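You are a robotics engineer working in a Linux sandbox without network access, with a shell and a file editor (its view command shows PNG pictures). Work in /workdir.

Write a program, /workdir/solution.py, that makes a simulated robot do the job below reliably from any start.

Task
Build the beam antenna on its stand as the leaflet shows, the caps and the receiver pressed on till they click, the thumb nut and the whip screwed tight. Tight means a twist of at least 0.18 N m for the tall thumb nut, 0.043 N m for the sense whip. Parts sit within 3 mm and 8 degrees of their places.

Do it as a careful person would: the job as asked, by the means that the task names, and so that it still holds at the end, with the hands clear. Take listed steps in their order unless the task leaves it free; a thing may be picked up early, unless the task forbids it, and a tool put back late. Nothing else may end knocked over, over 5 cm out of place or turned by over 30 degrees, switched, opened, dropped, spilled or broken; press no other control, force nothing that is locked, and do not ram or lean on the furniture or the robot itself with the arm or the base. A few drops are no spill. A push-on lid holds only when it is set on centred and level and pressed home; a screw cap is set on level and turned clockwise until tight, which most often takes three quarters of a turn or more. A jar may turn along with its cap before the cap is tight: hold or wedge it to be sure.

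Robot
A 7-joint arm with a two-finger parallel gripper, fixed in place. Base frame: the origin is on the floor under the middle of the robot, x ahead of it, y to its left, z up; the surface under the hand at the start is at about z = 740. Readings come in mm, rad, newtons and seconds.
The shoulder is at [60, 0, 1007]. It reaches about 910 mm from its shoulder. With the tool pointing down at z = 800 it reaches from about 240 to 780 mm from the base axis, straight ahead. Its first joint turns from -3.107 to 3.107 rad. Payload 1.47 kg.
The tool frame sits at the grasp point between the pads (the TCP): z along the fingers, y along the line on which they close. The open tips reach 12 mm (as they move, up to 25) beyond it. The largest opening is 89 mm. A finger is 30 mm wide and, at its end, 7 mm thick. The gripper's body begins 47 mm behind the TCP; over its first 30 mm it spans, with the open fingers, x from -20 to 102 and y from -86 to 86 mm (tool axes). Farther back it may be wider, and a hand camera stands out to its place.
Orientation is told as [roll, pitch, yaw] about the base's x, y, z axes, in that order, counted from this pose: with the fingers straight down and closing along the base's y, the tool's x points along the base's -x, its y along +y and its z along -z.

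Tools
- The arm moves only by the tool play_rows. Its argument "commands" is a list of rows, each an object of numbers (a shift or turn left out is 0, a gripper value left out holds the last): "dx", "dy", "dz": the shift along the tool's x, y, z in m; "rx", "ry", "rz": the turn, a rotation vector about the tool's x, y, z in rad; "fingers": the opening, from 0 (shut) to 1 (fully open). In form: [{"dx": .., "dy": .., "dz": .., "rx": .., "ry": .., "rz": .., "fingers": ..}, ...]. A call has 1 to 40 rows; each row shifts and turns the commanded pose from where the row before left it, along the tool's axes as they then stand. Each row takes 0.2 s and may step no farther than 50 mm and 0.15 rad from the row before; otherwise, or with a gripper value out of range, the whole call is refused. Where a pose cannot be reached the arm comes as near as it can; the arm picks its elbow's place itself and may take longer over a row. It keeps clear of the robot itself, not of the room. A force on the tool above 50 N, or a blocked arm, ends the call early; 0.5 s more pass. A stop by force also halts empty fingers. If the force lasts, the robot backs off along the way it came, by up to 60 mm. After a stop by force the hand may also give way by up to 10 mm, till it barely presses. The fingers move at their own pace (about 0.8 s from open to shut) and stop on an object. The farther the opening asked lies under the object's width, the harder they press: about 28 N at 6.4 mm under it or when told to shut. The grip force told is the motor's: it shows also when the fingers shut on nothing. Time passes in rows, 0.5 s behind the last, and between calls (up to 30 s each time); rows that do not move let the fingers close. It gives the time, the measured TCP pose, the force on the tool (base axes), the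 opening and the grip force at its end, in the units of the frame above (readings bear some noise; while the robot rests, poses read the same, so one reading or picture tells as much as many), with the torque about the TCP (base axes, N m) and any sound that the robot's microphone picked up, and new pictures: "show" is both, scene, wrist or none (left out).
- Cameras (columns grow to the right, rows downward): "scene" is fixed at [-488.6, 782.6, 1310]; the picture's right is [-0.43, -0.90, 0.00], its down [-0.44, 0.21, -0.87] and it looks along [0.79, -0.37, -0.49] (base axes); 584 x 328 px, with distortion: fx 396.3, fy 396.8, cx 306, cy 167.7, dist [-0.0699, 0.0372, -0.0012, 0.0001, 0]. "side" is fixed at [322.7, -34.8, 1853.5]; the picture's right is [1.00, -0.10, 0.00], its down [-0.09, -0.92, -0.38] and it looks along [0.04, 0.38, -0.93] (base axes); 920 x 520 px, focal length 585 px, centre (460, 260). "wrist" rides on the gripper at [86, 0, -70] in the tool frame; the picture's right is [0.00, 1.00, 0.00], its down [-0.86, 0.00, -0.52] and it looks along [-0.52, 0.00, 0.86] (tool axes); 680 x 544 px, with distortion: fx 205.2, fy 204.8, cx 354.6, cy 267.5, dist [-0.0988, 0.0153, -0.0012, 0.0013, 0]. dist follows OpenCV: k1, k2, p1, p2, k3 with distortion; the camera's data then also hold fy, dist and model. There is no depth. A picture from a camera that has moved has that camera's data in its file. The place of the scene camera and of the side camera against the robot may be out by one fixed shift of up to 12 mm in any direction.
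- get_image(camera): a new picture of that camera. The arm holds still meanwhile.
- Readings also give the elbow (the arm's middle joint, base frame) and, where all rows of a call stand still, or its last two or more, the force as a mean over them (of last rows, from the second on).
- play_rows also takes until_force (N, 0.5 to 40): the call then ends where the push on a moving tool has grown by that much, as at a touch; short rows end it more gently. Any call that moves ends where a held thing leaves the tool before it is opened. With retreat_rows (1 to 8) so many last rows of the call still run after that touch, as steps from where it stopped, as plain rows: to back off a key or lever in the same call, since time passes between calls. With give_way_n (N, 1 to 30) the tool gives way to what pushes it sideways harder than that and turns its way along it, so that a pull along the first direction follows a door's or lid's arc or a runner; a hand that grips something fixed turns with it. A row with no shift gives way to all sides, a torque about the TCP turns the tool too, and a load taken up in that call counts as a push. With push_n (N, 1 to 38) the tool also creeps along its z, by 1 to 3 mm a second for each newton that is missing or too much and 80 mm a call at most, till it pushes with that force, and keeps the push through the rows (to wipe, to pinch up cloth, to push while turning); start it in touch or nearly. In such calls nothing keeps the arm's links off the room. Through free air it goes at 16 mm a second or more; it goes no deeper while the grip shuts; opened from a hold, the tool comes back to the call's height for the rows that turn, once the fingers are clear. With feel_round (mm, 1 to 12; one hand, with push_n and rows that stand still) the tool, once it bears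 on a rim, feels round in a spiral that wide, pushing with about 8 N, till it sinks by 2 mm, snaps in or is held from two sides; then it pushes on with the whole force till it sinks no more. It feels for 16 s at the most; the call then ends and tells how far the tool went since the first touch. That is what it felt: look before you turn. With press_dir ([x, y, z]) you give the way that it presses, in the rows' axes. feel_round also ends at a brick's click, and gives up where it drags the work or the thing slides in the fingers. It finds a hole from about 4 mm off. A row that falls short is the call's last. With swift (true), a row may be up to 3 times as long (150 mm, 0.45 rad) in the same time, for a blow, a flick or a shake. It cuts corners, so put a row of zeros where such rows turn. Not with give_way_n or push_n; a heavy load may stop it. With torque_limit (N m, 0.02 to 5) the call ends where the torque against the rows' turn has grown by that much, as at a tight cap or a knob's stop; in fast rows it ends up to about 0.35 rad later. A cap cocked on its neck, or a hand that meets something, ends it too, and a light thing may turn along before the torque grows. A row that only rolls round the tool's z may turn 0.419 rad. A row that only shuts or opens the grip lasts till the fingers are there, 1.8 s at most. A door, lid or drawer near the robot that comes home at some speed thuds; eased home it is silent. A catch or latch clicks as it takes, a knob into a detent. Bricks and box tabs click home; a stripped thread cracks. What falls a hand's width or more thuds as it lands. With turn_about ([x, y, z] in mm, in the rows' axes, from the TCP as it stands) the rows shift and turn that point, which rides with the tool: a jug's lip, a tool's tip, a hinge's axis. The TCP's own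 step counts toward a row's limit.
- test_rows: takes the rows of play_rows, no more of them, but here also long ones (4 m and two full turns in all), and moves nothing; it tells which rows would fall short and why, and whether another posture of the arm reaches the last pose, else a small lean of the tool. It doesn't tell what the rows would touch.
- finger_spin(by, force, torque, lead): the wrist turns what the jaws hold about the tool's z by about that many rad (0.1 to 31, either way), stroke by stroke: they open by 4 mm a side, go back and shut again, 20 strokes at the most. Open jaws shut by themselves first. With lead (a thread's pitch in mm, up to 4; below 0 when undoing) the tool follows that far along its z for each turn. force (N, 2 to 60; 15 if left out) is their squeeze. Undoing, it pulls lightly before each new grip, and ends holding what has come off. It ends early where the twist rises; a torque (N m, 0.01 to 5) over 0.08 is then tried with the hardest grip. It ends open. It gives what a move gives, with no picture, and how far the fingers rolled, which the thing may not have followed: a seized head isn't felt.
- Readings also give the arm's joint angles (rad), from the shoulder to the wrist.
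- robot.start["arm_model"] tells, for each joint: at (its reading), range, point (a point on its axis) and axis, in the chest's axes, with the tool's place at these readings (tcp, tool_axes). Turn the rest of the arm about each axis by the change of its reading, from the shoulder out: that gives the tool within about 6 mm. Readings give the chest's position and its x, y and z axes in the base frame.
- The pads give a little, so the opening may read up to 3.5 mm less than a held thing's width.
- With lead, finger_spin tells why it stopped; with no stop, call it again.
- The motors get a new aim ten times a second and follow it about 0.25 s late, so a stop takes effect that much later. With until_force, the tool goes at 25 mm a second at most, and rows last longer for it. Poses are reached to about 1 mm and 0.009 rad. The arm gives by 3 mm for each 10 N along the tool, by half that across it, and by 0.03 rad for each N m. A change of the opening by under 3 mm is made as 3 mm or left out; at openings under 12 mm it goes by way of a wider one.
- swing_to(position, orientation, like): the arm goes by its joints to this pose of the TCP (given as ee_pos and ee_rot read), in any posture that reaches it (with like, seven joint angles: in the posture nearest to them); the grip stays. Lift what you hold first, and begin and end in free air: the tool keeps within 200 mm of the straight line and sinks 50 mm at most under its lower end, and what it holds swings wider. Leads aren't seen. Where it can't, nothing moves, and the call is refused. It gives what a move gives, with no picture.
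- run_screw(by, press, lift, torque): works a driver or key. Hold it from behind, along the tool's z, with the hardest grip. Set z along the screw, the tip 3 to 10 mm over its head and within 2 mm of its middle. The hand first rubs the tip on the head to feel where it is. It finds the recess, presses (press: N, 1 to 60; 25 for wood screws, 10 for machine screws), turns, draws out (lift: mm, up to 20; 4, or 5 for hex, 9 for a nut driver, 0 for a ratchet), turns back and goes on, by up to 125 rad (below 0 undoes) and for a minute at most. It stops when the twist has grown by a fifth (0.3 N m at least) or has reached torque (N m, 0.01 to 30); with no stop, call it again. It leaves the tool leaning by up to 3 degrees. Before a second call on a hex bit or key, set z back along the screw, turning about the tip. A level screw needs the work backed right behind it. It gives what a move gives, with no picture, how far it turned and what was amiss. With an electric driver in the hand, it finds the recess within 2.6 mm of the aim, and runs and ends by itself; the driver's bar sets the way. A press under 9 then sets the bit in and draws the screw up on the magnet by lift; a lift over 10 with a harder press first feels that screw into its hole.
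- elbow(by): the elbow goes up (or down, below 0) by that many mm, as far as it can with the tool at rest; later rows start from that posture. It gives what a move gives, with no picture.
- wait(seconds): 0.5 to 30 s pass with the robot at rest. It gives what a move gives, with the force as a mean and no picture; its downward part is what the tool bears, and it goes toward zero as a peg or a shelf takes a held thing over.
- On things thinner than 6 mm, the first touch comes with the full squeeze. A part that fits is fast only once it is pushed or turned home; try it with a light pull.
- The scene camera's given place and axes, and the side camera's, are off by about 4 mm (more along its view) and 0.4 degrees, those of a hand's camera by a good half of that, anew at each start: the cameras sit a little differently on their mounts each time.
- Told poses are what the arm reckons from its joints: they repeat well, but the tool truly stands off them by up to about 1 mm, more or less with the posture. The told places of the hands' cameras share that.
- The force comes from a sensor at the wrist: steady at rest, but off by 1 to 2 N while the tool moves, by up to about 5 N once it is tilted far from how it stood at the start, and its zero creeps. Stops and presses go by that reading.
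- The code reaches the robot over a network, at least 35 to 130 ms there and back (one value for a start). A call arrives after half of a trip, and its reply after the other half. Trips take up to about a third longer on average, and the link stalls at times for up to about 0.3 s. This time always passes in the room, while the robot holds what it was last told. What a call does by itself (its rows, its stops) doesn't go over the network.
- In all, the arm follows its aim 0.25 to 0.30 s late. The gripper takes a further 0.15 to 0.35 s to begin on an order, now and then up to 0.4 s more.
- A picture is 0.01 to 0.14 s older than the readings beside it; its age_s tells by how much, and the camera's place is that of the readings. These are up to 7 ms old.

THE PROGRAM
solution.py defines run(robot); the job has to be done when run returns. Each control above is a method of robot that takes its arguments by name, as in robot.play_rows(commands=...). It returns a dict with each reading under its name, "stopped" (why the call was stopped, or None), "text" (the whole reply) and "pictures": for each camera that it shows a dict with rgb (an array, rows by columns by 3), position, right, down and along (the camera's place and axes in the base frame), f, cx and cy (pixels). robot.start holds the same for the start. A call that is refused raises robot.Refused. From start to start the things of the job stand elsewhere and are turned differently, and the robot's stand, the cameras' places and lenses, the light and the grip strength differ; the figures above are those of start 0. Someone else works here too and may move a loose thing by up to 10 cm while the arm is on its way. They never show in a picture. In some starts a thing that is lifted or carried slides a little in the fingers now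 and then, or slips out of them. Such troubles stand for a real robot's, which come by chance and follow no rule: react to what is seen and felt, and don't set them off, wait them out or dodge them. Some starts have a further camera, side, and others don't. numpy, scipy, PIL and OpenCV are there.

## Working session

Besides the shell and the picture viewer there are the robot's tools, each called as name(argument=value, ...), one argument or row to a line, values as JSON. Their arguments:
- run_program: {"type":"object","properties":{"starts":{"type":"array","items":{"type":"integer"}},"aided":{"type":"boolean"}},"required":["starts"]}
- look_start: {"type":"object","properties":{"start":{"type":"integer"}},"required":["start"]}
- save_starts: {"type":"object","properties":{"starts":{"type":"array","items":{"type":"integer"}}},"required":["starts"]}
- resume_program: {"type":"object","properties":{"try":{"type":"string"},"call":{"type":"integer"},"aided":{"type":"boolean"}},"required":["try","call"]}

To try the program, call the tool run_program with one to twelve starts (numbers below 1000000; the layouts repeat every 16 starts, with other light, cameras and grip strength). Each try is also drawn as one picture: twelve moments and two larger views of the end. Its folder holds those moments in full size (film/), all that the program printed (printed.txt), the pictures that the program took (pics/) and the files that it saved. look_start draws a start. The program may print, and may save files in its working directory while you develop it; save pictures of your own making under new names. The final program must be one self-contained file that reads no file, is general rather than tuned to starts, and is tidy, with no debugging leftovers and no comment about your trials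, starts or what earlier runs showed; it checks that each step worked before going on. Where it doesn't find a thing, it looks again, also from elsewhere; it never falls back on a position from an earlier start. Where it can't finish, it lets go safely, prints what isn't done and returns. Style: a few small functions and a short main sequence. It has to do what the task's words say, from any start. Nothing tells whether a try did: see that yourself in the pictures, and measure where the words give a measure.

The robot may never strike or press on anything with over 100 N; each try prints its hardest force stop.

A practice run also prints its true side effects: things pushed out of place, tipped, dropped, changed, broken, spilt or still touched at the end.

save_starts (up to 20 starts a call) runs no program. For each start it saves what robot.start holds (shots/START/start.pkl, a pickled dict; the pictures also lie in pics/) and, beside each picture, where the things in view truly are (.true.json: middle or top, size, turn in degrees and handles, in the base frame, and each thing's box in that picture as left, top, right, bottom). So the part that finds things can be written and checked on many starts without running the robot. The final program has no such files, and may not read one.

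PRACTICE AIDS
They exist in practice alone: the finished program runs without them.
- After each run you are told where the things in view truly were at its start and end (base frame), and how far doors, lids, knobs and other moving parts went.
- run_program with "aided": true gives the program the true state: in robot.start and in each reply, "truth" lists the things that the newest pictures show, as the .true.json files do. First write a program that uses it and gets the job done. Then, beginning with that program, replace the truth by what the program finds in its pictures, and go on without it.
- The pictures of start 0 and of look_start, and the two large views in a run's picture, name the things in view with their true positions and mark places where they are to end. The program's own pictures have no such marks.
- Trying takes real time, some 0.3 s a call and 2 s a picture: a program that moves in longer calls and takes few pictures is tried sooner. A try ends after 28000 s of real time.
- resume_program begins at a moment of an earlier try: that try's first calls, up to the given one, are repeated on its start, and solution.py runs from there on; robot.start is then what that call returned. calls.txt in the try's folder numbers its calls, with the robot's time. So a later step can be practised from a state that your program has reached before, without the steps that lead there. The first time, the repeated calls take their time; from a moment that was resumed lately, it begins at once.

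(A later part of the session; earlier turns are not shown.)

```bash
cd /workdir; wc -l src/*; ls dev
```

```text
  139 src/1_shapes.py
  152 src/2_kit.py
  379 src/3_vision.py
  198 src/4_arm.py
  178 src/5_plan.py
  442 src/6_job.py
 1488 total
all.py
ba.py
ba1.pkl
ba2.pkl
base.py
build.sh
cam.py
dbg.py
dbglib.py
e1.py
e10.py
e11.py
e12.py
e13.py
e14.py
e15.py
e16.py
e17.py
e18.py
e2.py
e20.py
e3.py
e4.py
e5.py
e6.py
e7.py
e8.py
e9.py
env.py
fitv.py
ik.py
inhand.py
kin.py
lastlooks.py
lg.sh
mont.py
res.py
see.py
stress.py
sub.py
summ.py
t_close.py
t_drop.py
t_end.py
t_find.py
t_ins.py
t_noway.py
t_plan.py
t_prop.py
x.py
```

```bash
cd /workdir; cat src/6_job*
```

```text
# ---------------------------------------------------------------- the job

HOVER = 45                                      # how high over its grip the hand takes a last look at a part
NEARLY = (1, 1, 0.5, 0.003, 0.003, 0.02)        # how unsure the pose of the antenna is, once it has been seen
SEARCH = [(0, 0)] + [turn(Z, 137.5 * i)[:2, 0] * (0.4 + 0.13 * i) for i in range(1, 20)]


class Job:
    """What is known of the table, what is in the hand, and what is still to do."""

    def __init__(self, robot):
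        self.arm, self.steps = Arm(robot), list(STEPS)
        self.things = [Thing(ROBOT, pose(self.arm.linkage.pivots[0] * [1, 1, 0] + TABLE * Z))]
        self.table = self.antenna = self.handled = self.held = self.plan = self.taken_from = None
        self.rounds = 0

    def besides(self, *things):
        return [thing for thing in self.things if thing not in things]

    def missing(self):
        kinds = [STAND, LEAFLET, HOLDER] + [kind for kind, _ in self.steps]
        for thing in self.things[1:]:
            kinds.remove(thing.kind)
        return kinds

    def turns(self):
        """The known parts in the order of their steps, each with the number of steps before it."""
        turns = {}
        for i, (kind, seat) in enumerate(self.steps):
            parts = [thing for thing in self.besides(*turns) if thing.kind is kind]
            if parts:
                turns[min(parts, key=lambda part: apart(part.T, self.antenna.T @ seat))] = i
        return turns

    def entered(self, part, seat):
        return any(apart(part.T, T) < part.kind.astray and norm(twist(part.T, T)) < 0.35
                   for T in seatings(part.kind, self.antenna.T @ seat))

    def built(self, T, more=0):
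        """The antenna at a pose, as it is now or after so many more steps."""
        antenna, done = Thing(STAND, T), STEPS[:len(STEPS) - len(self.steps) + more]
        antenna.add([solid.moved(seat) for kind, seat in done for solid in kind.solids])
        return antenna

    def load(self):
        """Points that fill the hand and what it holds, in the tool frame."""
        points = hand_points(round(self.arm.reply['opening']))
        return np.vstack([points, self.held.body(inv(self.plan.grip))]) if self.held else points

    def travel(self, T):
        self.arm.travel(T, Relief(self.besides(self.held)), self.load())


def look_round(job):
    """Pictures of the whole table from above; each round takes them from other places."""
    job.rounds += 1
    job.arm.open(89)
    views = []
    for heading in np.arange(-60, 81, 35) + (0, 17, -12)[(job.rounds - 1) % 3]:
        out, pitch = (480, 20) if job.rounds % 2 else (440, 12)
        job.travel(job.things[0].T @ turn(Z, heading) @ shift(out, 0, 275) @ DOWN @ turn(Y, pitch))
        views.append(job.arm.look())
    if job.arm.camera.table is None:
        job.arm.camera.balance(views)
        calibrate(views, reaches=(12, 8, 4, 2))
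    return views


def look_closely(job, place):
    """Pictures of a place from three sides, from as near as the arm can get."""
    outward, relief, views = pose([*place[:2], TABLE]) @ turn(Z, bearing(place)), Relief(job.things), []
    for heading in (80, 0, -80):
        poses = [outward @ shift(x, 0, z) @ turn(Z, heading) @ DOWN
                 for z in (150, 230, 310) for x in (-20, -100, 60, -180)]
        T = next((T for T in poses if job.arm.linkage.posture(T, relief, job.load())[1] is not None), None)
        if T is not None:
            job.travel(T)
            views.append(job.arm.look())
    if not views:
        raise Setback('a place is out of sight')
    return views


def refit(job, thing, views, reaches=(3, 2)):
    return fit(thing, best_views(thing, views, job.things), job.things, reaches=reaches)


def find_missing(job, views):
    """Adds the things not yet known that the views show: first the large ones, then the small ones among them."""
    for large in (True, False):
        kinds = [kind for kind in job.missing() if (kind in (STAND, LEAFLET, HOLDER, BOOM)) == large]
        if kinds:
            chart = Map(views, (400, 100), 800, job.things)
            job.things = job.things + chart.find(kinds)
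            job.table = np.vstack([chart.well_inside, *[thing.T[:3, 3] for thing in job.things[1:]]])


def study_stand(job, views):
    """Looks at the stand from close by, which gives its heading and calibrates the camera."""
    stand = next((thing for thing in job.things if thing.kind is STAND), None)
    if stand is None:
        raise Setback('the stand is not to be seen')
    near = look_closely(job, stand.T[:3, 3])
    fit(stand, near, job.things)
    about = bearing(job.antenna.T[:, 0]) if job.antenna else bearing(stand.T[:, 3]) - 90
    guesses = [pose(stand.T[:3, 3]) @ turn(Z, about + a) for a in np.arange(-90, 90, 0.5)]
    job.antenna = job.built(max(guesses, key=lambda T: grain(near, T @ shift(z=58))))
    job.things = [*job.besides(stand), job.antenna]
    calibrate(views + near, [thing for thing in job.things if thing.kind in (STAND, BOOM, *ELEMENTS)])
    for thing in job.things[1:]:
        refit(job, thing, views + near)


def study(job, part, far_views=()):
    """Looks for a part around its known place, in all the ways in which it may lie; tells whether it is there."""
    kind, others, views = part.kind, job.besides(part), look_closely(job, part.middle())
    chart = Map(views, part.middle(), part.radius + 130, others)
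    flat = [part] + [thing for _, thing in chart.candidates(kind, kind.rests + kind.falls, 2)]
    things = flat + propped(kind, [*views, *far_views], part.middle(), others)
    ratings = [search(thing, views, others) * (1 if thing in flat else 0.85) * (not thing.lies_in(others))
               for thing in things]
    part.T = things[np.argmax(ratings)].T
    settle(part, views, others)
    return max(ratings) > SEEN


def over_seat(job, views):
    """The part of the present step where it rests on or in its seat, either way round, if the views show it there."""
    kind, seat = job.steps[0]
    parts = [Thing(kind, job.antenna.T @ seat @ shift(z=height) @ turn(Z, angle))
             for height in np.arange(0, kind.entry + 1, 6) for angle in (0, 180)]
    views = best_views(parts[0], views, job.things)
    ratings = [fit(part, views, job.things, (1, 1, 3, 0.02, 0.02, 0.02), reaches=(3, 2, 2)) for part in parts]
    return [parts[np.argmax(ratings)]] if max(ratings) > SEEN else []


def review(job, views):
    """Forgets the part last handled and whatever is no longer in its place."""
    job.things = [thing for thing in job.besides(job.handled)
                  if thing.kind in (ROBOT, LEAFLET) or refit(job, thing, views, (8, 4, 2)) > 0.35]
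    kind, seat = job.steps[0]
    if job.antenna in job.things and kind in job.missing() and not any(job.entered(part, seat) for part in job.turns()):
        job.things += over_seat(job, views)


def survey(job):
    """Finds all things whose place is not sure, with a second round of pictures if some are missing."""
    views, first = look_round(job), job.antenna is None
    if not first:
        views += look_closely(job, (job.antenna.T @ job.steps[0][1])[:3, 3])
        review(job, views)
    known = job.things
    find_missing(job, views)
    if job.missing():
        views += look_round(job)
        find_missing(job, views)
    if job.antenna not in job.things or job.steps[0][0] is BOOM:
        study_stand(job, views)
    for kind in dict.fromkeys(job.missing()) if not first else ():
        job.things = job.things + propped(kind, views, job.antenna.T[:3, 3], job.things)
    for part in job.turns():
        if not (first or part in known or study(job, part, views)):
            job.things.remove(part)


def locate(job, part):
    """Corrects the pose of a part from close by, and looks further if it is no longer there."""
    views, place = [job.arm.look()], part.middle()
    if search(part, views, job.things) > 0.8 * SEEN and norm(part.middle() - place) < 10:
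        settle(part, views, job.things, margin=part.radius / 8)
    elif not study(job, part):
        raise Setback(f'the {part.kind.name} is not where it was')


def hover(job, part, targets, mounting):
    """Brings the open hand over a part, following it if it has been moved; returns the plan for taking it."""
    arm, relief, plan = job.arm, Relief(job.besides(part)), None
    for look in range(5):
        plan = plan or plan_move(arm, part, targets, relief, mounting)
        if plan is None:
            raise Setback(f'there is no way to take the {part.kind.name}')
        above, before = shift(z=HOVER) @ part.T @ plan.grip, part.T
        if look and apart(above, arm.aim) < 15 and norm(twist(arm.aim, above)) < 0.3:
            arm.move(above)
            return plan
        arm.rise(job.load())
        arm.open(plan.width + SLACK)
        job.travel(part.T @ plan.grip)
        arm.move(above)
        locate(job, part)
        if apart(before, part.T) > 2.5 or norm(twist(before, part.T)) > 0.1:
            plan = None
    raise Setback(f'the {part.kind.name} does not stay put')


def grasp(job, part, targets, mounting=False):
    """Shuts the fingers on a part in a way that suits one of the targets."""
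    arm, job.handled = job.arm, part
    plan = hover(job, part, targets, mounting)
    if arm.feel(part.T @ plan.grip, 5, 4) > 4:
        raise Setback(f'something is in the way of the {part.kind.name}')
    if arm.reply['stopped']:
        arm.move(shift(z=1) @ arm.aim)
    arm.open(0)
    if not arm.holds(plan.width):
        arm.open(plan.width + SLACK)
        raise Setback(f'the fingers missed the {part.kind.name}')
    offset = inv(part.T @ plan.grip) @ arm.T
    plan.grip = plan.grip @ shift(offset[0, 3], 0, offset[2, 3])
    job.held, job.plan, job.taken_from = part, plan, arm.aim


def carry(job, height, exact):
    """Brings the held part to a height over its target, and sees there how it sits in the fingers."""
    arm, part, plan = job.arm, job.held, job.plan
    job.travel(plan.target @ plan.grip)
    arm.move(shift(z=height + 12) @ plan.target @ plan.grip)
    view = arm.look()
    part.T, doubt = arm.T @ inv(plan.grip), (1, 0.5, 2, 0.005, 0.04 if part.radius > 50 else 0.007, 0.005)
    if fit(part, [view], job.things, doubt, arm.T[:3, :3], (10, 6, 3, 2, 2)) > SEEN / 2:
        plan.grip = inv(part.T) @ arm.T
    elif exact or not arm.holds(plan.width):
        raise Setback(f'the {part.kind.name} does not sit right in the fingers')
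    return view


def release(job, slack):
    job.arm.open(job.plan.width + slack)
    job.held = None
    job.arm.move(shift(z=HOVER) @ job.arm.aim)


def restage(job, part, poses):
    """Moves a part to one of the given poses on the table."""
    grasp(job, part, poses)
    plan = job.plan
    carry(job, plan.gap, exact=False)
    if job.arm.feel(shift(z=plan.gap - 3) @ plan.target @ plan.grip, 2, 3) > 12:
        raise Setback(f'the {part.kind.name} met something on its way down')
    part.T = plan.target
    release(job, SLACK)


def draw_out(job, part, plan):
    """Slides the hand in from the side to a part that cannot be taken from above, and draws it into the open."""
    arm, way, job.handled = job.arm, plan.target @ inv(part.T), part
    arm.rise(job.load())
    arm.open(plan.width + SLACK)
    job.travel(plan.target @ plan.grip)
    arm.feel(shift(z=2) @ plan.target @ plan.grip, 10, 4)
    fit(part, [arm.look()], job.things, (3, 3, 0.3, 0.003, 0.003, 0.1))
    outside = way @ part.T @ plan.grip
    arm.move(outside)
    try:
        if arm.feel(part.T @ plan.grip, 5, 3) < 4:
            arm.open(0)
    finally:
        arm.move(shift(z=2) @ arm.aim)
        arm.move(shift(z=2) @ outside, 10)
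    job.plan, part.T = plan, way @ part.T
    release(job, SLACK)
    if not study(job, part):
        raise Setback(f'the {part.kind.name} did not come out')


def first_found(attempts):
    return next(filter(None, attempts), None)


def make_ready(job, part, seat, others):
    """Moves and turns a part on the table till it can go straight to its seat; tells whether it can."""
    arm, kind, now, later = job.arm, part.kind, Relief(job.besides(part)), Relief(others)

    def mountable(T):
        targets = seatings(kind, job.antenna.T @ seat)
        return not covered(part, T, later) and plan_move(arm, Thing(kind, T), targets, later, mounting=True)

    @lru_cache
    def good_poses(x, y):
        return [[T for T in headings(shift(x, y, TABLE), rest) if mountable(T)] for rest in kind.rests]

    def turnable(T):
        return any(poses and plan_move(arm, Thing(kind, T), poses, now) for poses in good_poses(*T[:2, 3]))

    for _ in range(5):
        if job.entered(part, seat) or mountable(part.T):
            return True
        reserved = [Thing(ELBOW_ROOM, job.antenna.T)] if kind is WHIP else []
        taken = Relief([*reserved, *others, *job.besides(part)])
        rests = sorted(kind.rests + kind.falls, key=lambda rest: -rest[2, :3] @ part.T[2, :3])
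        ways = [(rest, suits) for suits in (mountable, turnable) for rest in rests if not trapped(part, now)]
        if poses := first_found(plan_staging(arm, part, now, job.table, taken, *way) for way in ways):
            restage(job, part, poses)
        elif plan := first_found(plan_drawing_out(arm, part, job.besides(part), margin) for margin in (32, 6)):
            draw_out(job, part, plan)
        else:
            break
    return False


def lay_out(job):
    """Stands the screws up and moves the parts that the antenna would cover or that lie too far off."""
    turns = job.turns()
    for part, i in reversed(turns.items()):
        remaining = [thing for thing in job.besides(job.antenna) if turns.get(thing, np.inf) > i]
        make_ready(job, part, job.steps[i][1], [job.built(job.antenna.T, i), *remaining])


def fit_antenna(job, view, **options):
    """Corrects the pose of the antenna by a view, starting anew from level on the table."""
    job.antenna.T = shift(*job.antenna.T[:2, 3], TABLE) @ turn(Z, bearing(job.antenna.T[:, 0]))
    return fit(job.antenna, [view], job.things, **options)


def insert(job):
    """Lines the held part up over its seat and lowers it, feeling around till it finds its way in."""
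    arm, plan, kind = job.arm, job.plan, job.held.kind
    view, seat = carry(job, kind.entry, exact=kind is not CAP), inv(job.antenna.T) @ plan.target
    if fit_antenna(job, view, doubt=NEARLY, focus=plan.target[:3, 3]) < SEEN:
        raise Setback('the antenna is not where it was')
    for offset in SEARCH:
        goal = shift(*offset) @ job.antenna.T @ seat @ plan.grip
        over = shift(z=kind.entry + 2.5) @ goal
        arm.move(over)
        error = (over - arm.T)[:2, 3]
        arm.feel(shift(*error / 2, kind.bears - 1) @ goal, 2, 4)
        if arm.T[2, 3] - goal[2, 3] < kind.astray:
            return
        arm.move(over)
    raise Setback(f'the {kind.name} does not go on')


def press(job, seat):
    """Pushes a cap down till it clicks, leaning towards the stand so that the antenna does not tip."""
    arm, start = job.arm, job.arm.aim
    inward = -0.4 * np.sign(seat[0, 3]) * np.clip((abs(seat[0, 3]) - 70) / 100, 0, 1)
    for _ in range(20):
        arm.move(pose(job.antenna.T[:3, :3] @ (inward, -0.25, -0.7)) @ arm.aim)
        if arm.told('snap') or arm.reply['force'][2] > 20 or arm.T[2, 3] < start[2, 3] - 7:
            break
    clicked = arm.told('snap') or arm.reply['force'][2] > 20
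    arm.move(shift(z=-1) @ start, 3)
    if not clicked:
        raise Setback('the cap did not click')


def screw(job, torque):
    """Turns the held part clockwise till the twist has twice in a row risen to the torque."""
    arm, axis, stops = job.arm, job.arm.aim, 0
    for _ in range(10):
        arm.call('finger_spin', by=9.0, force=22, torque=torque, lead=1.0)
        arm.aim = arm.T
        stops = stops + 1 if arm.told('torque asked') else 0
        if stops == 2:
            return
        arm.move(shift(z=arm.T[2, 3] - axis[2, 3]) @ axis @ turn(Z, bearing((inv(axis) @ arm.T)[:, 0])))
    raise Setback('the thread does not tighten')


def squeeze(job, receiver):
    """Presses the receiver into its socket between the fingers, as a push from above would tip the stand."""
    arm = job.arm
    T, before = plan_squeeze(arm, job.antenna, job.besides(job.antenna, receiver))
    arm.rise(job.load())
    arm.open(72)
    job.travel(before)
    arm.move(before, 20)
    try:
        if arm.feel(T, 4, 4) > 4:
            raise Setback('the fingers do not get round the receiver')
        arm.open(0)
        if not (arm.told('snap') or 53 < arm.reply['opening'] < 56):
            raise Setback('the receiver did not click')
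    finally:
        arm.open(72)
        arm.move(before, 10)


def inspect(job, part, seat):
    """Checks by sight that the part sits on its seat, and where the antenna now stands."""
    view = job.arm.look()
    fit_antenna(job, view, reaches=(10, 6, 3, 2))
    part.T = job.antenna.T @ seat
    rating = fit(part, [view], job.things, (1, 1, 5, 0.02, 0.02, 0.02))
    if rating < SEEN / 2 or apart(part.T, job.antenna.T @ seat) > 4:
        raise Setback(f'the {part.kind.name} does not sit on its seat')


def mount_next(job):
    """Does the next step of the leaflet."""
    kind, seat = job.steps[0]
    parts = [part for part in job.turns() if part.kind is kind]
    part = first_found(part for part in parts if make_ready(job, part, seat, job.besides(part)))
    if part is None:
        raise Setback(f'there is no way to take the {kind.name}' if parts else f'the {kind.name} is not to be seen')
    grasp(job, part, seatings(kind, job.antenna.T @ seat), mounting=True)
    if not job.entered(part, seat):
        insert(job)
    job.taken_from, part.T = None, job.antenna.T @ seat
    if kind is CAP:
        press(job, seat)
    if kind in (NUT, WHIP):
        screw(job, 0.25 if kind is NUT else 0.075)
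    release(job, 8)
    inspect(job, part, seat)
    if kind is RECEIVER:
        squeeze(job, part)
    job.things.remove(part)
    job.antenna.add([solid.moved(seat) for solid in kind.solids])
    job.steps.pop(0)


def let_go(job):
    """Puts what is held back where it was taken from, unless it is on its seat, and lifts the hand clear."""
    arm = job.arm
    if job.held and job.taken_from is not None and arm.reply['opening'] > 3 and arm.reply['finger_force'] > 8:
        if apart(arm.aim, job.taken_from) > 20:
            job.travel(job.taken_from)
        arm.feel(shift(z=-1) @ job.taken_from, 4, 3)
    if job.held:
        release(job, 8)
    arm.rise(job.load())


def run(robot):
    job, setbacks = Job(robot), Counter()
    while job.steps and setbacks[len(job.steps)] < 10:
        try:
            let_go(job)
            survey(job)
            lay_out(job)
            while job.steps:
                mount_next(job)
        except (Setback, ValueError) as setback:        # a fit that breaks down raises ValueError
            print('Starting the step anew:', setback)
            setbacks[len(job.steps)] += 1
    try:
        let_go(job)
        job.arm.move(shift(z=60) @ job.arm.aim)
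    except Setback as setback:
        print('The hand could not be drawn back:', setback)
    print('Not mounted: ' + ', '.join(kind.name for kind, _ in job.steps) if job.steps else 'The antenna is built.')
```

```bash
cd /workdir; cat src/2_kit*; cat src/1_shapes*
```

```text
# ---------------------------------------------------------------- the kit

@dataclass(eq=False)
class Kind:
    name: str
    solids: list
    rests: tuple = (np.eye(4),)     # the ways it is laid on the table, upright first
    falls: tuple = ()               # further ways in which it may lie after a fall
    holds: tuple = ()               # (point, closing axis, width) for the fingers
    corner_holds: tuple = ()        # weaker holds, good enough for moving it on the table
    round: bool = False             # the same all round its z
    turns: int = 2                  # how many headings look alike from afar
    twin: np.ndarray = None         # a pose in which it has the same outline, but other marks
    slides: tuple = (0,)            # how far along its length it may lie off its look from afar
    lean: float = 0                 # how far from plumb the hand may be when it mounts it, in degrees
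    entry: float = 0                # how high over its seat it first meets what it goes on
    bears: float = 0                # how high over its seat it comes to bear once it has found its way in
    astray: float = 5               # from what height on it cannot have found its way in


class Thing:
    def __init__(self, kind, T):
        self.kind, self.T, self.solids, self.radius = kind, T, [], 0
        self.add(kind.solids)

    def add(self, solids):
        self.solids = self.solids + solids
        self.corners = np.vstack([solid.corners for solid in self.solids])
        self.radius = norm(self.corners, axis=1).max()

    def middle(self):
        return apply(self.T, (self.corners.min(0) + self.corners.max(0)) / 2)

    def body(self, T):
        """Points that would fill the thing at a pose."""
        return apply(T, cloud([solid.corners for solid in self.solids], 8))

    def touches(self, points, margin):
        local = apply(inv(self.T), points)
        local = local[((local > self.corners.min(0) - margin) & (local < self.corners.max(0) + margin)).all(1)]
        return any(((local @ s.planes[:, :3].T + s.planes[:, 3]).max(1) < margin).any() for s in self.solids)

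    def lies_in(self, others):
        return any(other.touches(apply(self.T, [solid.centre for solid in self.solids]), 0) for other in others)


DARK, STEEL, UNKNOWN = 0.36, 1.6, np.nan
POSTS = (-150, -97, -44, 44, 110, 176)
SOCKET, STUD = -204, -9


def lying(height, degrees, axis=X):
    return shift(z=height) @ turn(axis, degrees)


def all_round(height, width):
    return [((0, 0, height), turn(Z, a)[:3, 0], width) for a in range(0, 180, 15)]


def bore(radius, colour):
    return Solid(lathe((radius, -0.1), (radius, 1), sides=12), colour)


def element(name, length, colour):
    def rod(a, b):
        return apply(lying(7, 90), lathe((3.3, a), (3.3, b), sides=12))

    end = length / 2
    solids = [Solid(box(11, 13, (0, 14)), colour), Solid(box(5.2, 3.7, (-0.1, 14.1)), 0.2 * np.array(colour)),
              Solid(rod(8 - end, end - 8), colour)] + [Solid(rod(s * (end - 8), s * end), STEEL) for s in (1, -1)]
    by_the_rod = [((0, y, 7), turn(Y, a)[:3, 0], 6.4) for y in (45, -45) for a in np.arange(0, 180, 22.5)]
    return Kind(f'{name} element', solids, falls=(lying(11, 90, Y),), holds=[((0, 0, 8), X, 22)],
                corner_holds=[((x, 0, 11), Y, 26) for x in (8, -8)] + by_the_rod,
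                turns=1, entry=22)


def stand_solids():
    section = ((8.4, 50), (13.5, 50), (13.5, 61), (11, 61), (8.4, 58.5))
    wall = np.array([(x, y, z) for x in (-28, 28) for y, z in section])
    return [Solid(lathe((70, 0), (70, 13), (68, 15), sides=48), 0.48), Solid(lathe((15.8, 15), (15.8, 22)), 0.9),
            Solid(lathe((11, 22), (11, 44)), 0.9), Solid(box(28, 13.5, (44, 50)), 0.28),
            Solid(wall, 0.5), Solid(wall * [1, -1, 1], 0.5), Solid(lathe((3.1, 61), (3.1, 73.5), (2, 75)), STEEL)]


def boom_solids():
    post = [Solid(box(4.9, 3.4, (16, 29.5)), DARK), Solid(lathe((2.4, 29.5), (2.4, 37), (1.4, 38), sides=12), DARK)]
    return [Solid(box((-228.5, 196.5), 8, (0, 16)), 1.6), Solid(box((-232, -228.5), 8, (0, 16)), DARK),
            Solid(box((196.5, 200), 8, (0, 16)), DARK), Solid(lathe((3.3, 15), (3.3, 16.1)), DARK),
            Solid(box(18, 8, (16, 26)) + SOCKET * X, 0.45), Solid(box(13.5, 2, (25, 26.1)) + SOCKET * X, 0.16),
            *[solid.moved(shift(x)) for x in POSTS for solid in post]]


def receiver_solids():
    case = np.vstack([lathe((4, 0), (4, 28), sides=12) + corner for corner in box(18, 12, (0,))])
    blades = [Solid(box(x, 1.7, (-6, 0)), DARK) for x in ((-13, -6.6), (-3.1, 12.7))]
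    stud = [Solid(lathe((5, 28), (5, 30.5), sides=6), (1.5, 1.3, 0.6)),
            Solid(lathe((3, 30.5), (3, 34.5), (2, 36)), STEEL)]
    marks = [Solid(box((6.2, 15.8), 7.2, (27, 28.8)), (1.6, 0.9, 0.5)),
             Solid(box(16, (-16.2, -15), (10, 22)), (0.5, 0.64, 0.6))]
    return [Solid(case, (0.51, 1.06, 1.04)), *blades, *marks, *[solid.moved(shift(STUD)) for solid in stud]]


STAND = Kind('stand', stand_solids(), turns=4)
HOLDER = Kind('holder', [Solid(box(62, 32, (0, 4)), 0.6), Solid(box((3, 47), 19, (4, 16)), 0.6),
                         Solid(box((11, 39), 2, (15, 16.1)), 0.16), Solid(lathe((3, 4), (3, 12)) - 40 * X, STEEL)])
LEAFLET = Kind('leaflet', [Solid(apply(lying(4, -30), box(210, (0, 2), (0, 297))), 2.1)],
               (np.eye(4), turn(Z, 180)), turns=1)
ROBOT = Kind('robot', [Solid(lathe((90, 0), (90, 220)), UNKNOWN)])
BOOM = Kind('boom', boom_solids(), falls=(lying(8, 90), lying(8, -90)), holds=[((-50, 0, 8), Y, 16)],
            corner_holds=[((-44, 2.5, 28.5), X, 9.8), ((-44, -2.5, 28.5), X, 9.8), ((-20, 0, 8), Z, 16)],
            slides=range(-48, 49, 16), entry=25)
NUT = Kind('thumb nut',
           [Solid(lathe((7.1, 0), (7.1, 24.2)), DARK), Solid(lathe((12.7, 24.2), (12.7, 35)), DARK), bore(3.3, 0.1)],
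           rests=(np.eye(4), lying(7.3, 78)), falls=(lying(35, 180),),
           holds=all_round(30, 25), corner_holds=[*all_round(7, 14.2), ((0, 0, 17.5), Z, 35)],
           round=True, entry=9, bears=6, astray=7.8)
ELEMENTS = [element('blue', 176, (0.55, 0.78, 1.3)), element('red', 164, (1.42, 0.64, 0.6)),
            element('orange', 154, (1.58, 0.89, 0.45)), element('yellow', 148, (1.63, 1.38, 0.56)),
            element('green', 142, (0.55, 1.04, 0.66)), element('purple', 136, (1.01, 0.66, 1.19))]
CAP = Kind('cap', [Solid(lathe((8, 0), (8, 15)), 1.65), bore(2.9, 0.45)], rests=(np.eye(4), lying(8, 90)),
           holds=all_round(9, 16), corner_holds=[*all_round(3, 16), *all_round(12, 16), ((0, 0, 7.5), Z, 15)],
           round=True, twin=lying(15, 180), turns=4, entry=8, bears=1.3)
RECEIVER = Kind('receiver', receiver_solids(),
                rests=(lying(16, 90), lying(16, -90), lying(22, 90, Y), lying(22, -90, Y)),
                falls=(lying(6.2, 23), lying(6.2, -23)), holds=[((0, 0, 14), X, 44), ((0, 0, 14), Y, 32)],
                corner_holds=[(corner, Z, 29) for corner in box(17, 11, (14,))],
                twin=turn(Z, 180), turns=4, lean=45, entry=6, bears=1.8, astray=4.6)
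WHIP = Kind('whip',
            [Solid(lathe((7.3, 0), (7.2, 24), (5.2, 30)), DARK), Solid(lathe((5.2, 30), (4.9, 55), (3, 58)), DARK)],
            rests=(np.eye(4), lying(8.5, 93)), holds=all_round(42, 10.3), corner_holds=all_round(12, 14.5),
            round=True, entry=6, bears=3, astray=4.8)

STEPS = [(BOOM, shift(z=50)), (NUT, shift(z=66)),
         *[(kind, shift(x, z=66)) for kind, x in zip(ELEMENTS, POSTS)], *[(CAP, shift(x, z=80)) for x in POSTS[::-1]],
         (RECEIVER, shift(SOCKET, z=76)), (WHIP, shift(SOCKET + STUD, z=106))]
ELBOW_ROOM = Kind('room for the hand beside the socket', [Solid(box((-300, -165), (-330, 0), (0, 60)), UNKNOWN)])


def fingertip(opening):
    """How far the fingertips reach beyond the tool frame."""
    return np.sqrt(55 ** 2 - (opening / 2 - 9) ** 2) - 30


def hand_boxes(opening):
    """The pad, plate and rib of both fingers, then the rest of the hand, in the tool frame."""
    tip, y = fingertip(opening), opening / 2
    side = [box(13.7, (y, y + 2), (tip - 38, tip - 0.2)), box(15.3, (y + 2, y + 7.8), (tip - 38, tip)),
            box(10, (y + 2, y + 12.6), (tip - 38, tip - 11.7)), box(19, (y, y + 22), (tip - 50, tip - 36))]
    return [*[b * [1, s, 1] for b in side for s in (1, -1)], box(19, y + 34, (-47, tip - 50)),
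            box(20, 59 + 0.3 * opening, (-95, -47)), box((-20, 102), 45, (-100, -47)), box(40, 40, (-250, -80))]


"""Builds the beam antenna on its stand.

Things are found by fitting their shapes to pictures of the wrist camera. Each part is picked up, turned over on
the table if need be, lined up over its seat, lowered by touch and then pressed or screwed home.
Lengths are in mm, forces in N, and poses are 4 x 4 matrices in the base frame.
"""
from collections import Counter
from dataclasses import dataclass, replace
from functools import lru_cache
from itertools import combinations, product

import cv2
import numpy as np
from numpy.linalg import inv, norm
from scipy.spatial import ConvexHull
from scipy.spatial.transform import Rotation

TABLE = 740.0
X, Y, Z = np.eye(3)


class Setback(Exception):
    """A step did not work out, and may be tried again."""


class Refusal(Setback):
    """The robot would not make a move."""


# ---------------------------------------------------------------- poses and solids

def pose(position=(0, 0, 0), axes=np.eye(3)):
    T = np.eye(4)
    T[:3, :3], T[:3, 3] = axes, position
    return T


def shift(x=0.0, y=0.0, z=0.0):
    return pose((x, y, z))


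def turn(axis, degrees):
    return pose(axes=Rotation.from_rotvec(np.radians(degrees) * axis).as_matrix())


def tool_pose(reply):
    return pose(reply['ee_pos'], Rotation.from_euler('xyz', reply['ee_rot']).as_matrix() * [-1, 1, -1])


def apply(T, points):
    return np.asarray(points, float) @ T[:3, :3].T + T[:3, 3]


def twist(A, B):
    """The rotation vector that turns pose A into pose B, in A's axes."""
    return Rotation.from_matrix(A[:3, :3].T @ B[:3, :3]).as_rotvec()


def apart(A, B):
    return norm(A[:3, 3] - B[:3, 3])


def bearing(v):
    return np.degrees(np.arctan2(v[1], v[0]))


def box(x, y, z):
    """Corners of a box; each side is a range or a half length."""
    return np.array(list(product(*[s if np.ndim(s) else (-s, s) for s in (x, y, z)])), float)


def lathe(*profile, sides=20):
    """Corners of a round body about z with the given (radius, height) outline."""
    a = np.arange(sides) * 2 * np.pi / sides
    return np.vstack([np.c_[r * np.cos(a), r * np.sin(a), np.full(sides, z)] for r, z in profile])


def cloud(bodies, spacing):
    """A lattice of points that fills the bounding box of each body."""
    sides = [[np.linspace(a, b, int((b - a) / spacing) + 2) for a, b in zip(c.min(0), c.max(0))] for c in bodies]
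    return np.vstack([list(product(*three)) for three in sides])


class Solid:
    """A convex body. Its colour is given as a multiple of the table's."""

    def __init__(self, corners, colour):
        hull = ConvexHull(corners)
        self.corners, self.colour = corners, np.ones(3) * colour
        self.planes = np.unique(hull.equations.round(5), axis=0)
        self.centre = (corners.min(0) + corners.max(0)) / 2
        self.radius = norm(corners - self.centre, axis=1).max()
        normals = hull.equations[:, :3]
        edges = [(np.delete(hull.simplices[f], k), (f, g)) for f, beside in enumerate(hull.neighbors)
                 for k, g in enumerate(beside) if f < g and normals[f] @ normals[g] < 0.9999]
        self.edges, self.faces = corners[[e for e, _ in edges]], normals[[f for _, f in edges]]

    def moved(self, T):
        return Solid(apply(T, self.corners), self.colour)


def cast(things, origins, rays):
    """The distance along each ray to the first of the things or to the table, and the colour seen there."""
    origins = np.broadcast_to(origins, rays.shape)
    depth, colour = (origins[:, 2] - TABLE + 3) / np.maximum(-rays[:, 2], 1e-3), np.ones(rays.shape)

    def passing(o, d, centre, radius):
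        v = centre - o
        return np.nonzero(np.einsum('ij,ij->i', v, v) - np.einsum('ij,ij->i', v, d) ** 2 < radius ** 2)[0]

    for thing in things:
        near = passing(origins, rays, thing.T[:3, 3], thing.radius)
        o, d = apply(inv(thing.T), origins[near]), rays[near] @ thing.T[:3, :3]
        for solid in thing.solids if len(near) else ():
            i = passing(o, d, solid.centre, solid.radius)
            if len(i):
                slope = d[i] @ solid.planes[:, :3].T + 1e-9
                t = -(o[i] @ solid.planes[:, :3].T + solid.planes[:, 3]) / slope
                entry = np.where(slope < 0, t, 0)
                face, entry = entry.argmax(1), entry.max(1)
                hit = (entry < np.where(slope > 0, t, np.inf).min(1)) & (entry < depth[near[i]])
                light = 0.42 + 0.58 * np.clip(solid.planes[face[hit], :3] @ thing.T[2, :3], -0.3, 1)
                depth[near[i[hit]]], colour[near[i[hit]]] = entry[hit], np.outer(light, solid.colour)
    return depth, colour


def grid(centre, half, step, height):
    """A level square grid of points."""
    a = np.arange(-(half // step), half // step + 1) * step
    return np.dstack([*np.meshgrid(centre[0] + a, centre[1] + a), np.full((len(a), len(a)), height)])


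def from_above(things, cells):
    """The height and colour of the things over each cell of a grid."""
    origins = (cells * [1, 1, 0]).reshape(-1, 3) + (TABLE + 500) * Z
    depth, colour = cast(things, origins, np.broadcast_to(-Z, origins.shape))
    return np.float32(np.maximum(TABLE + 500 - depth, TABLE).reshape(cells.shape[:2])), colour.reshape(cells.shape)
```

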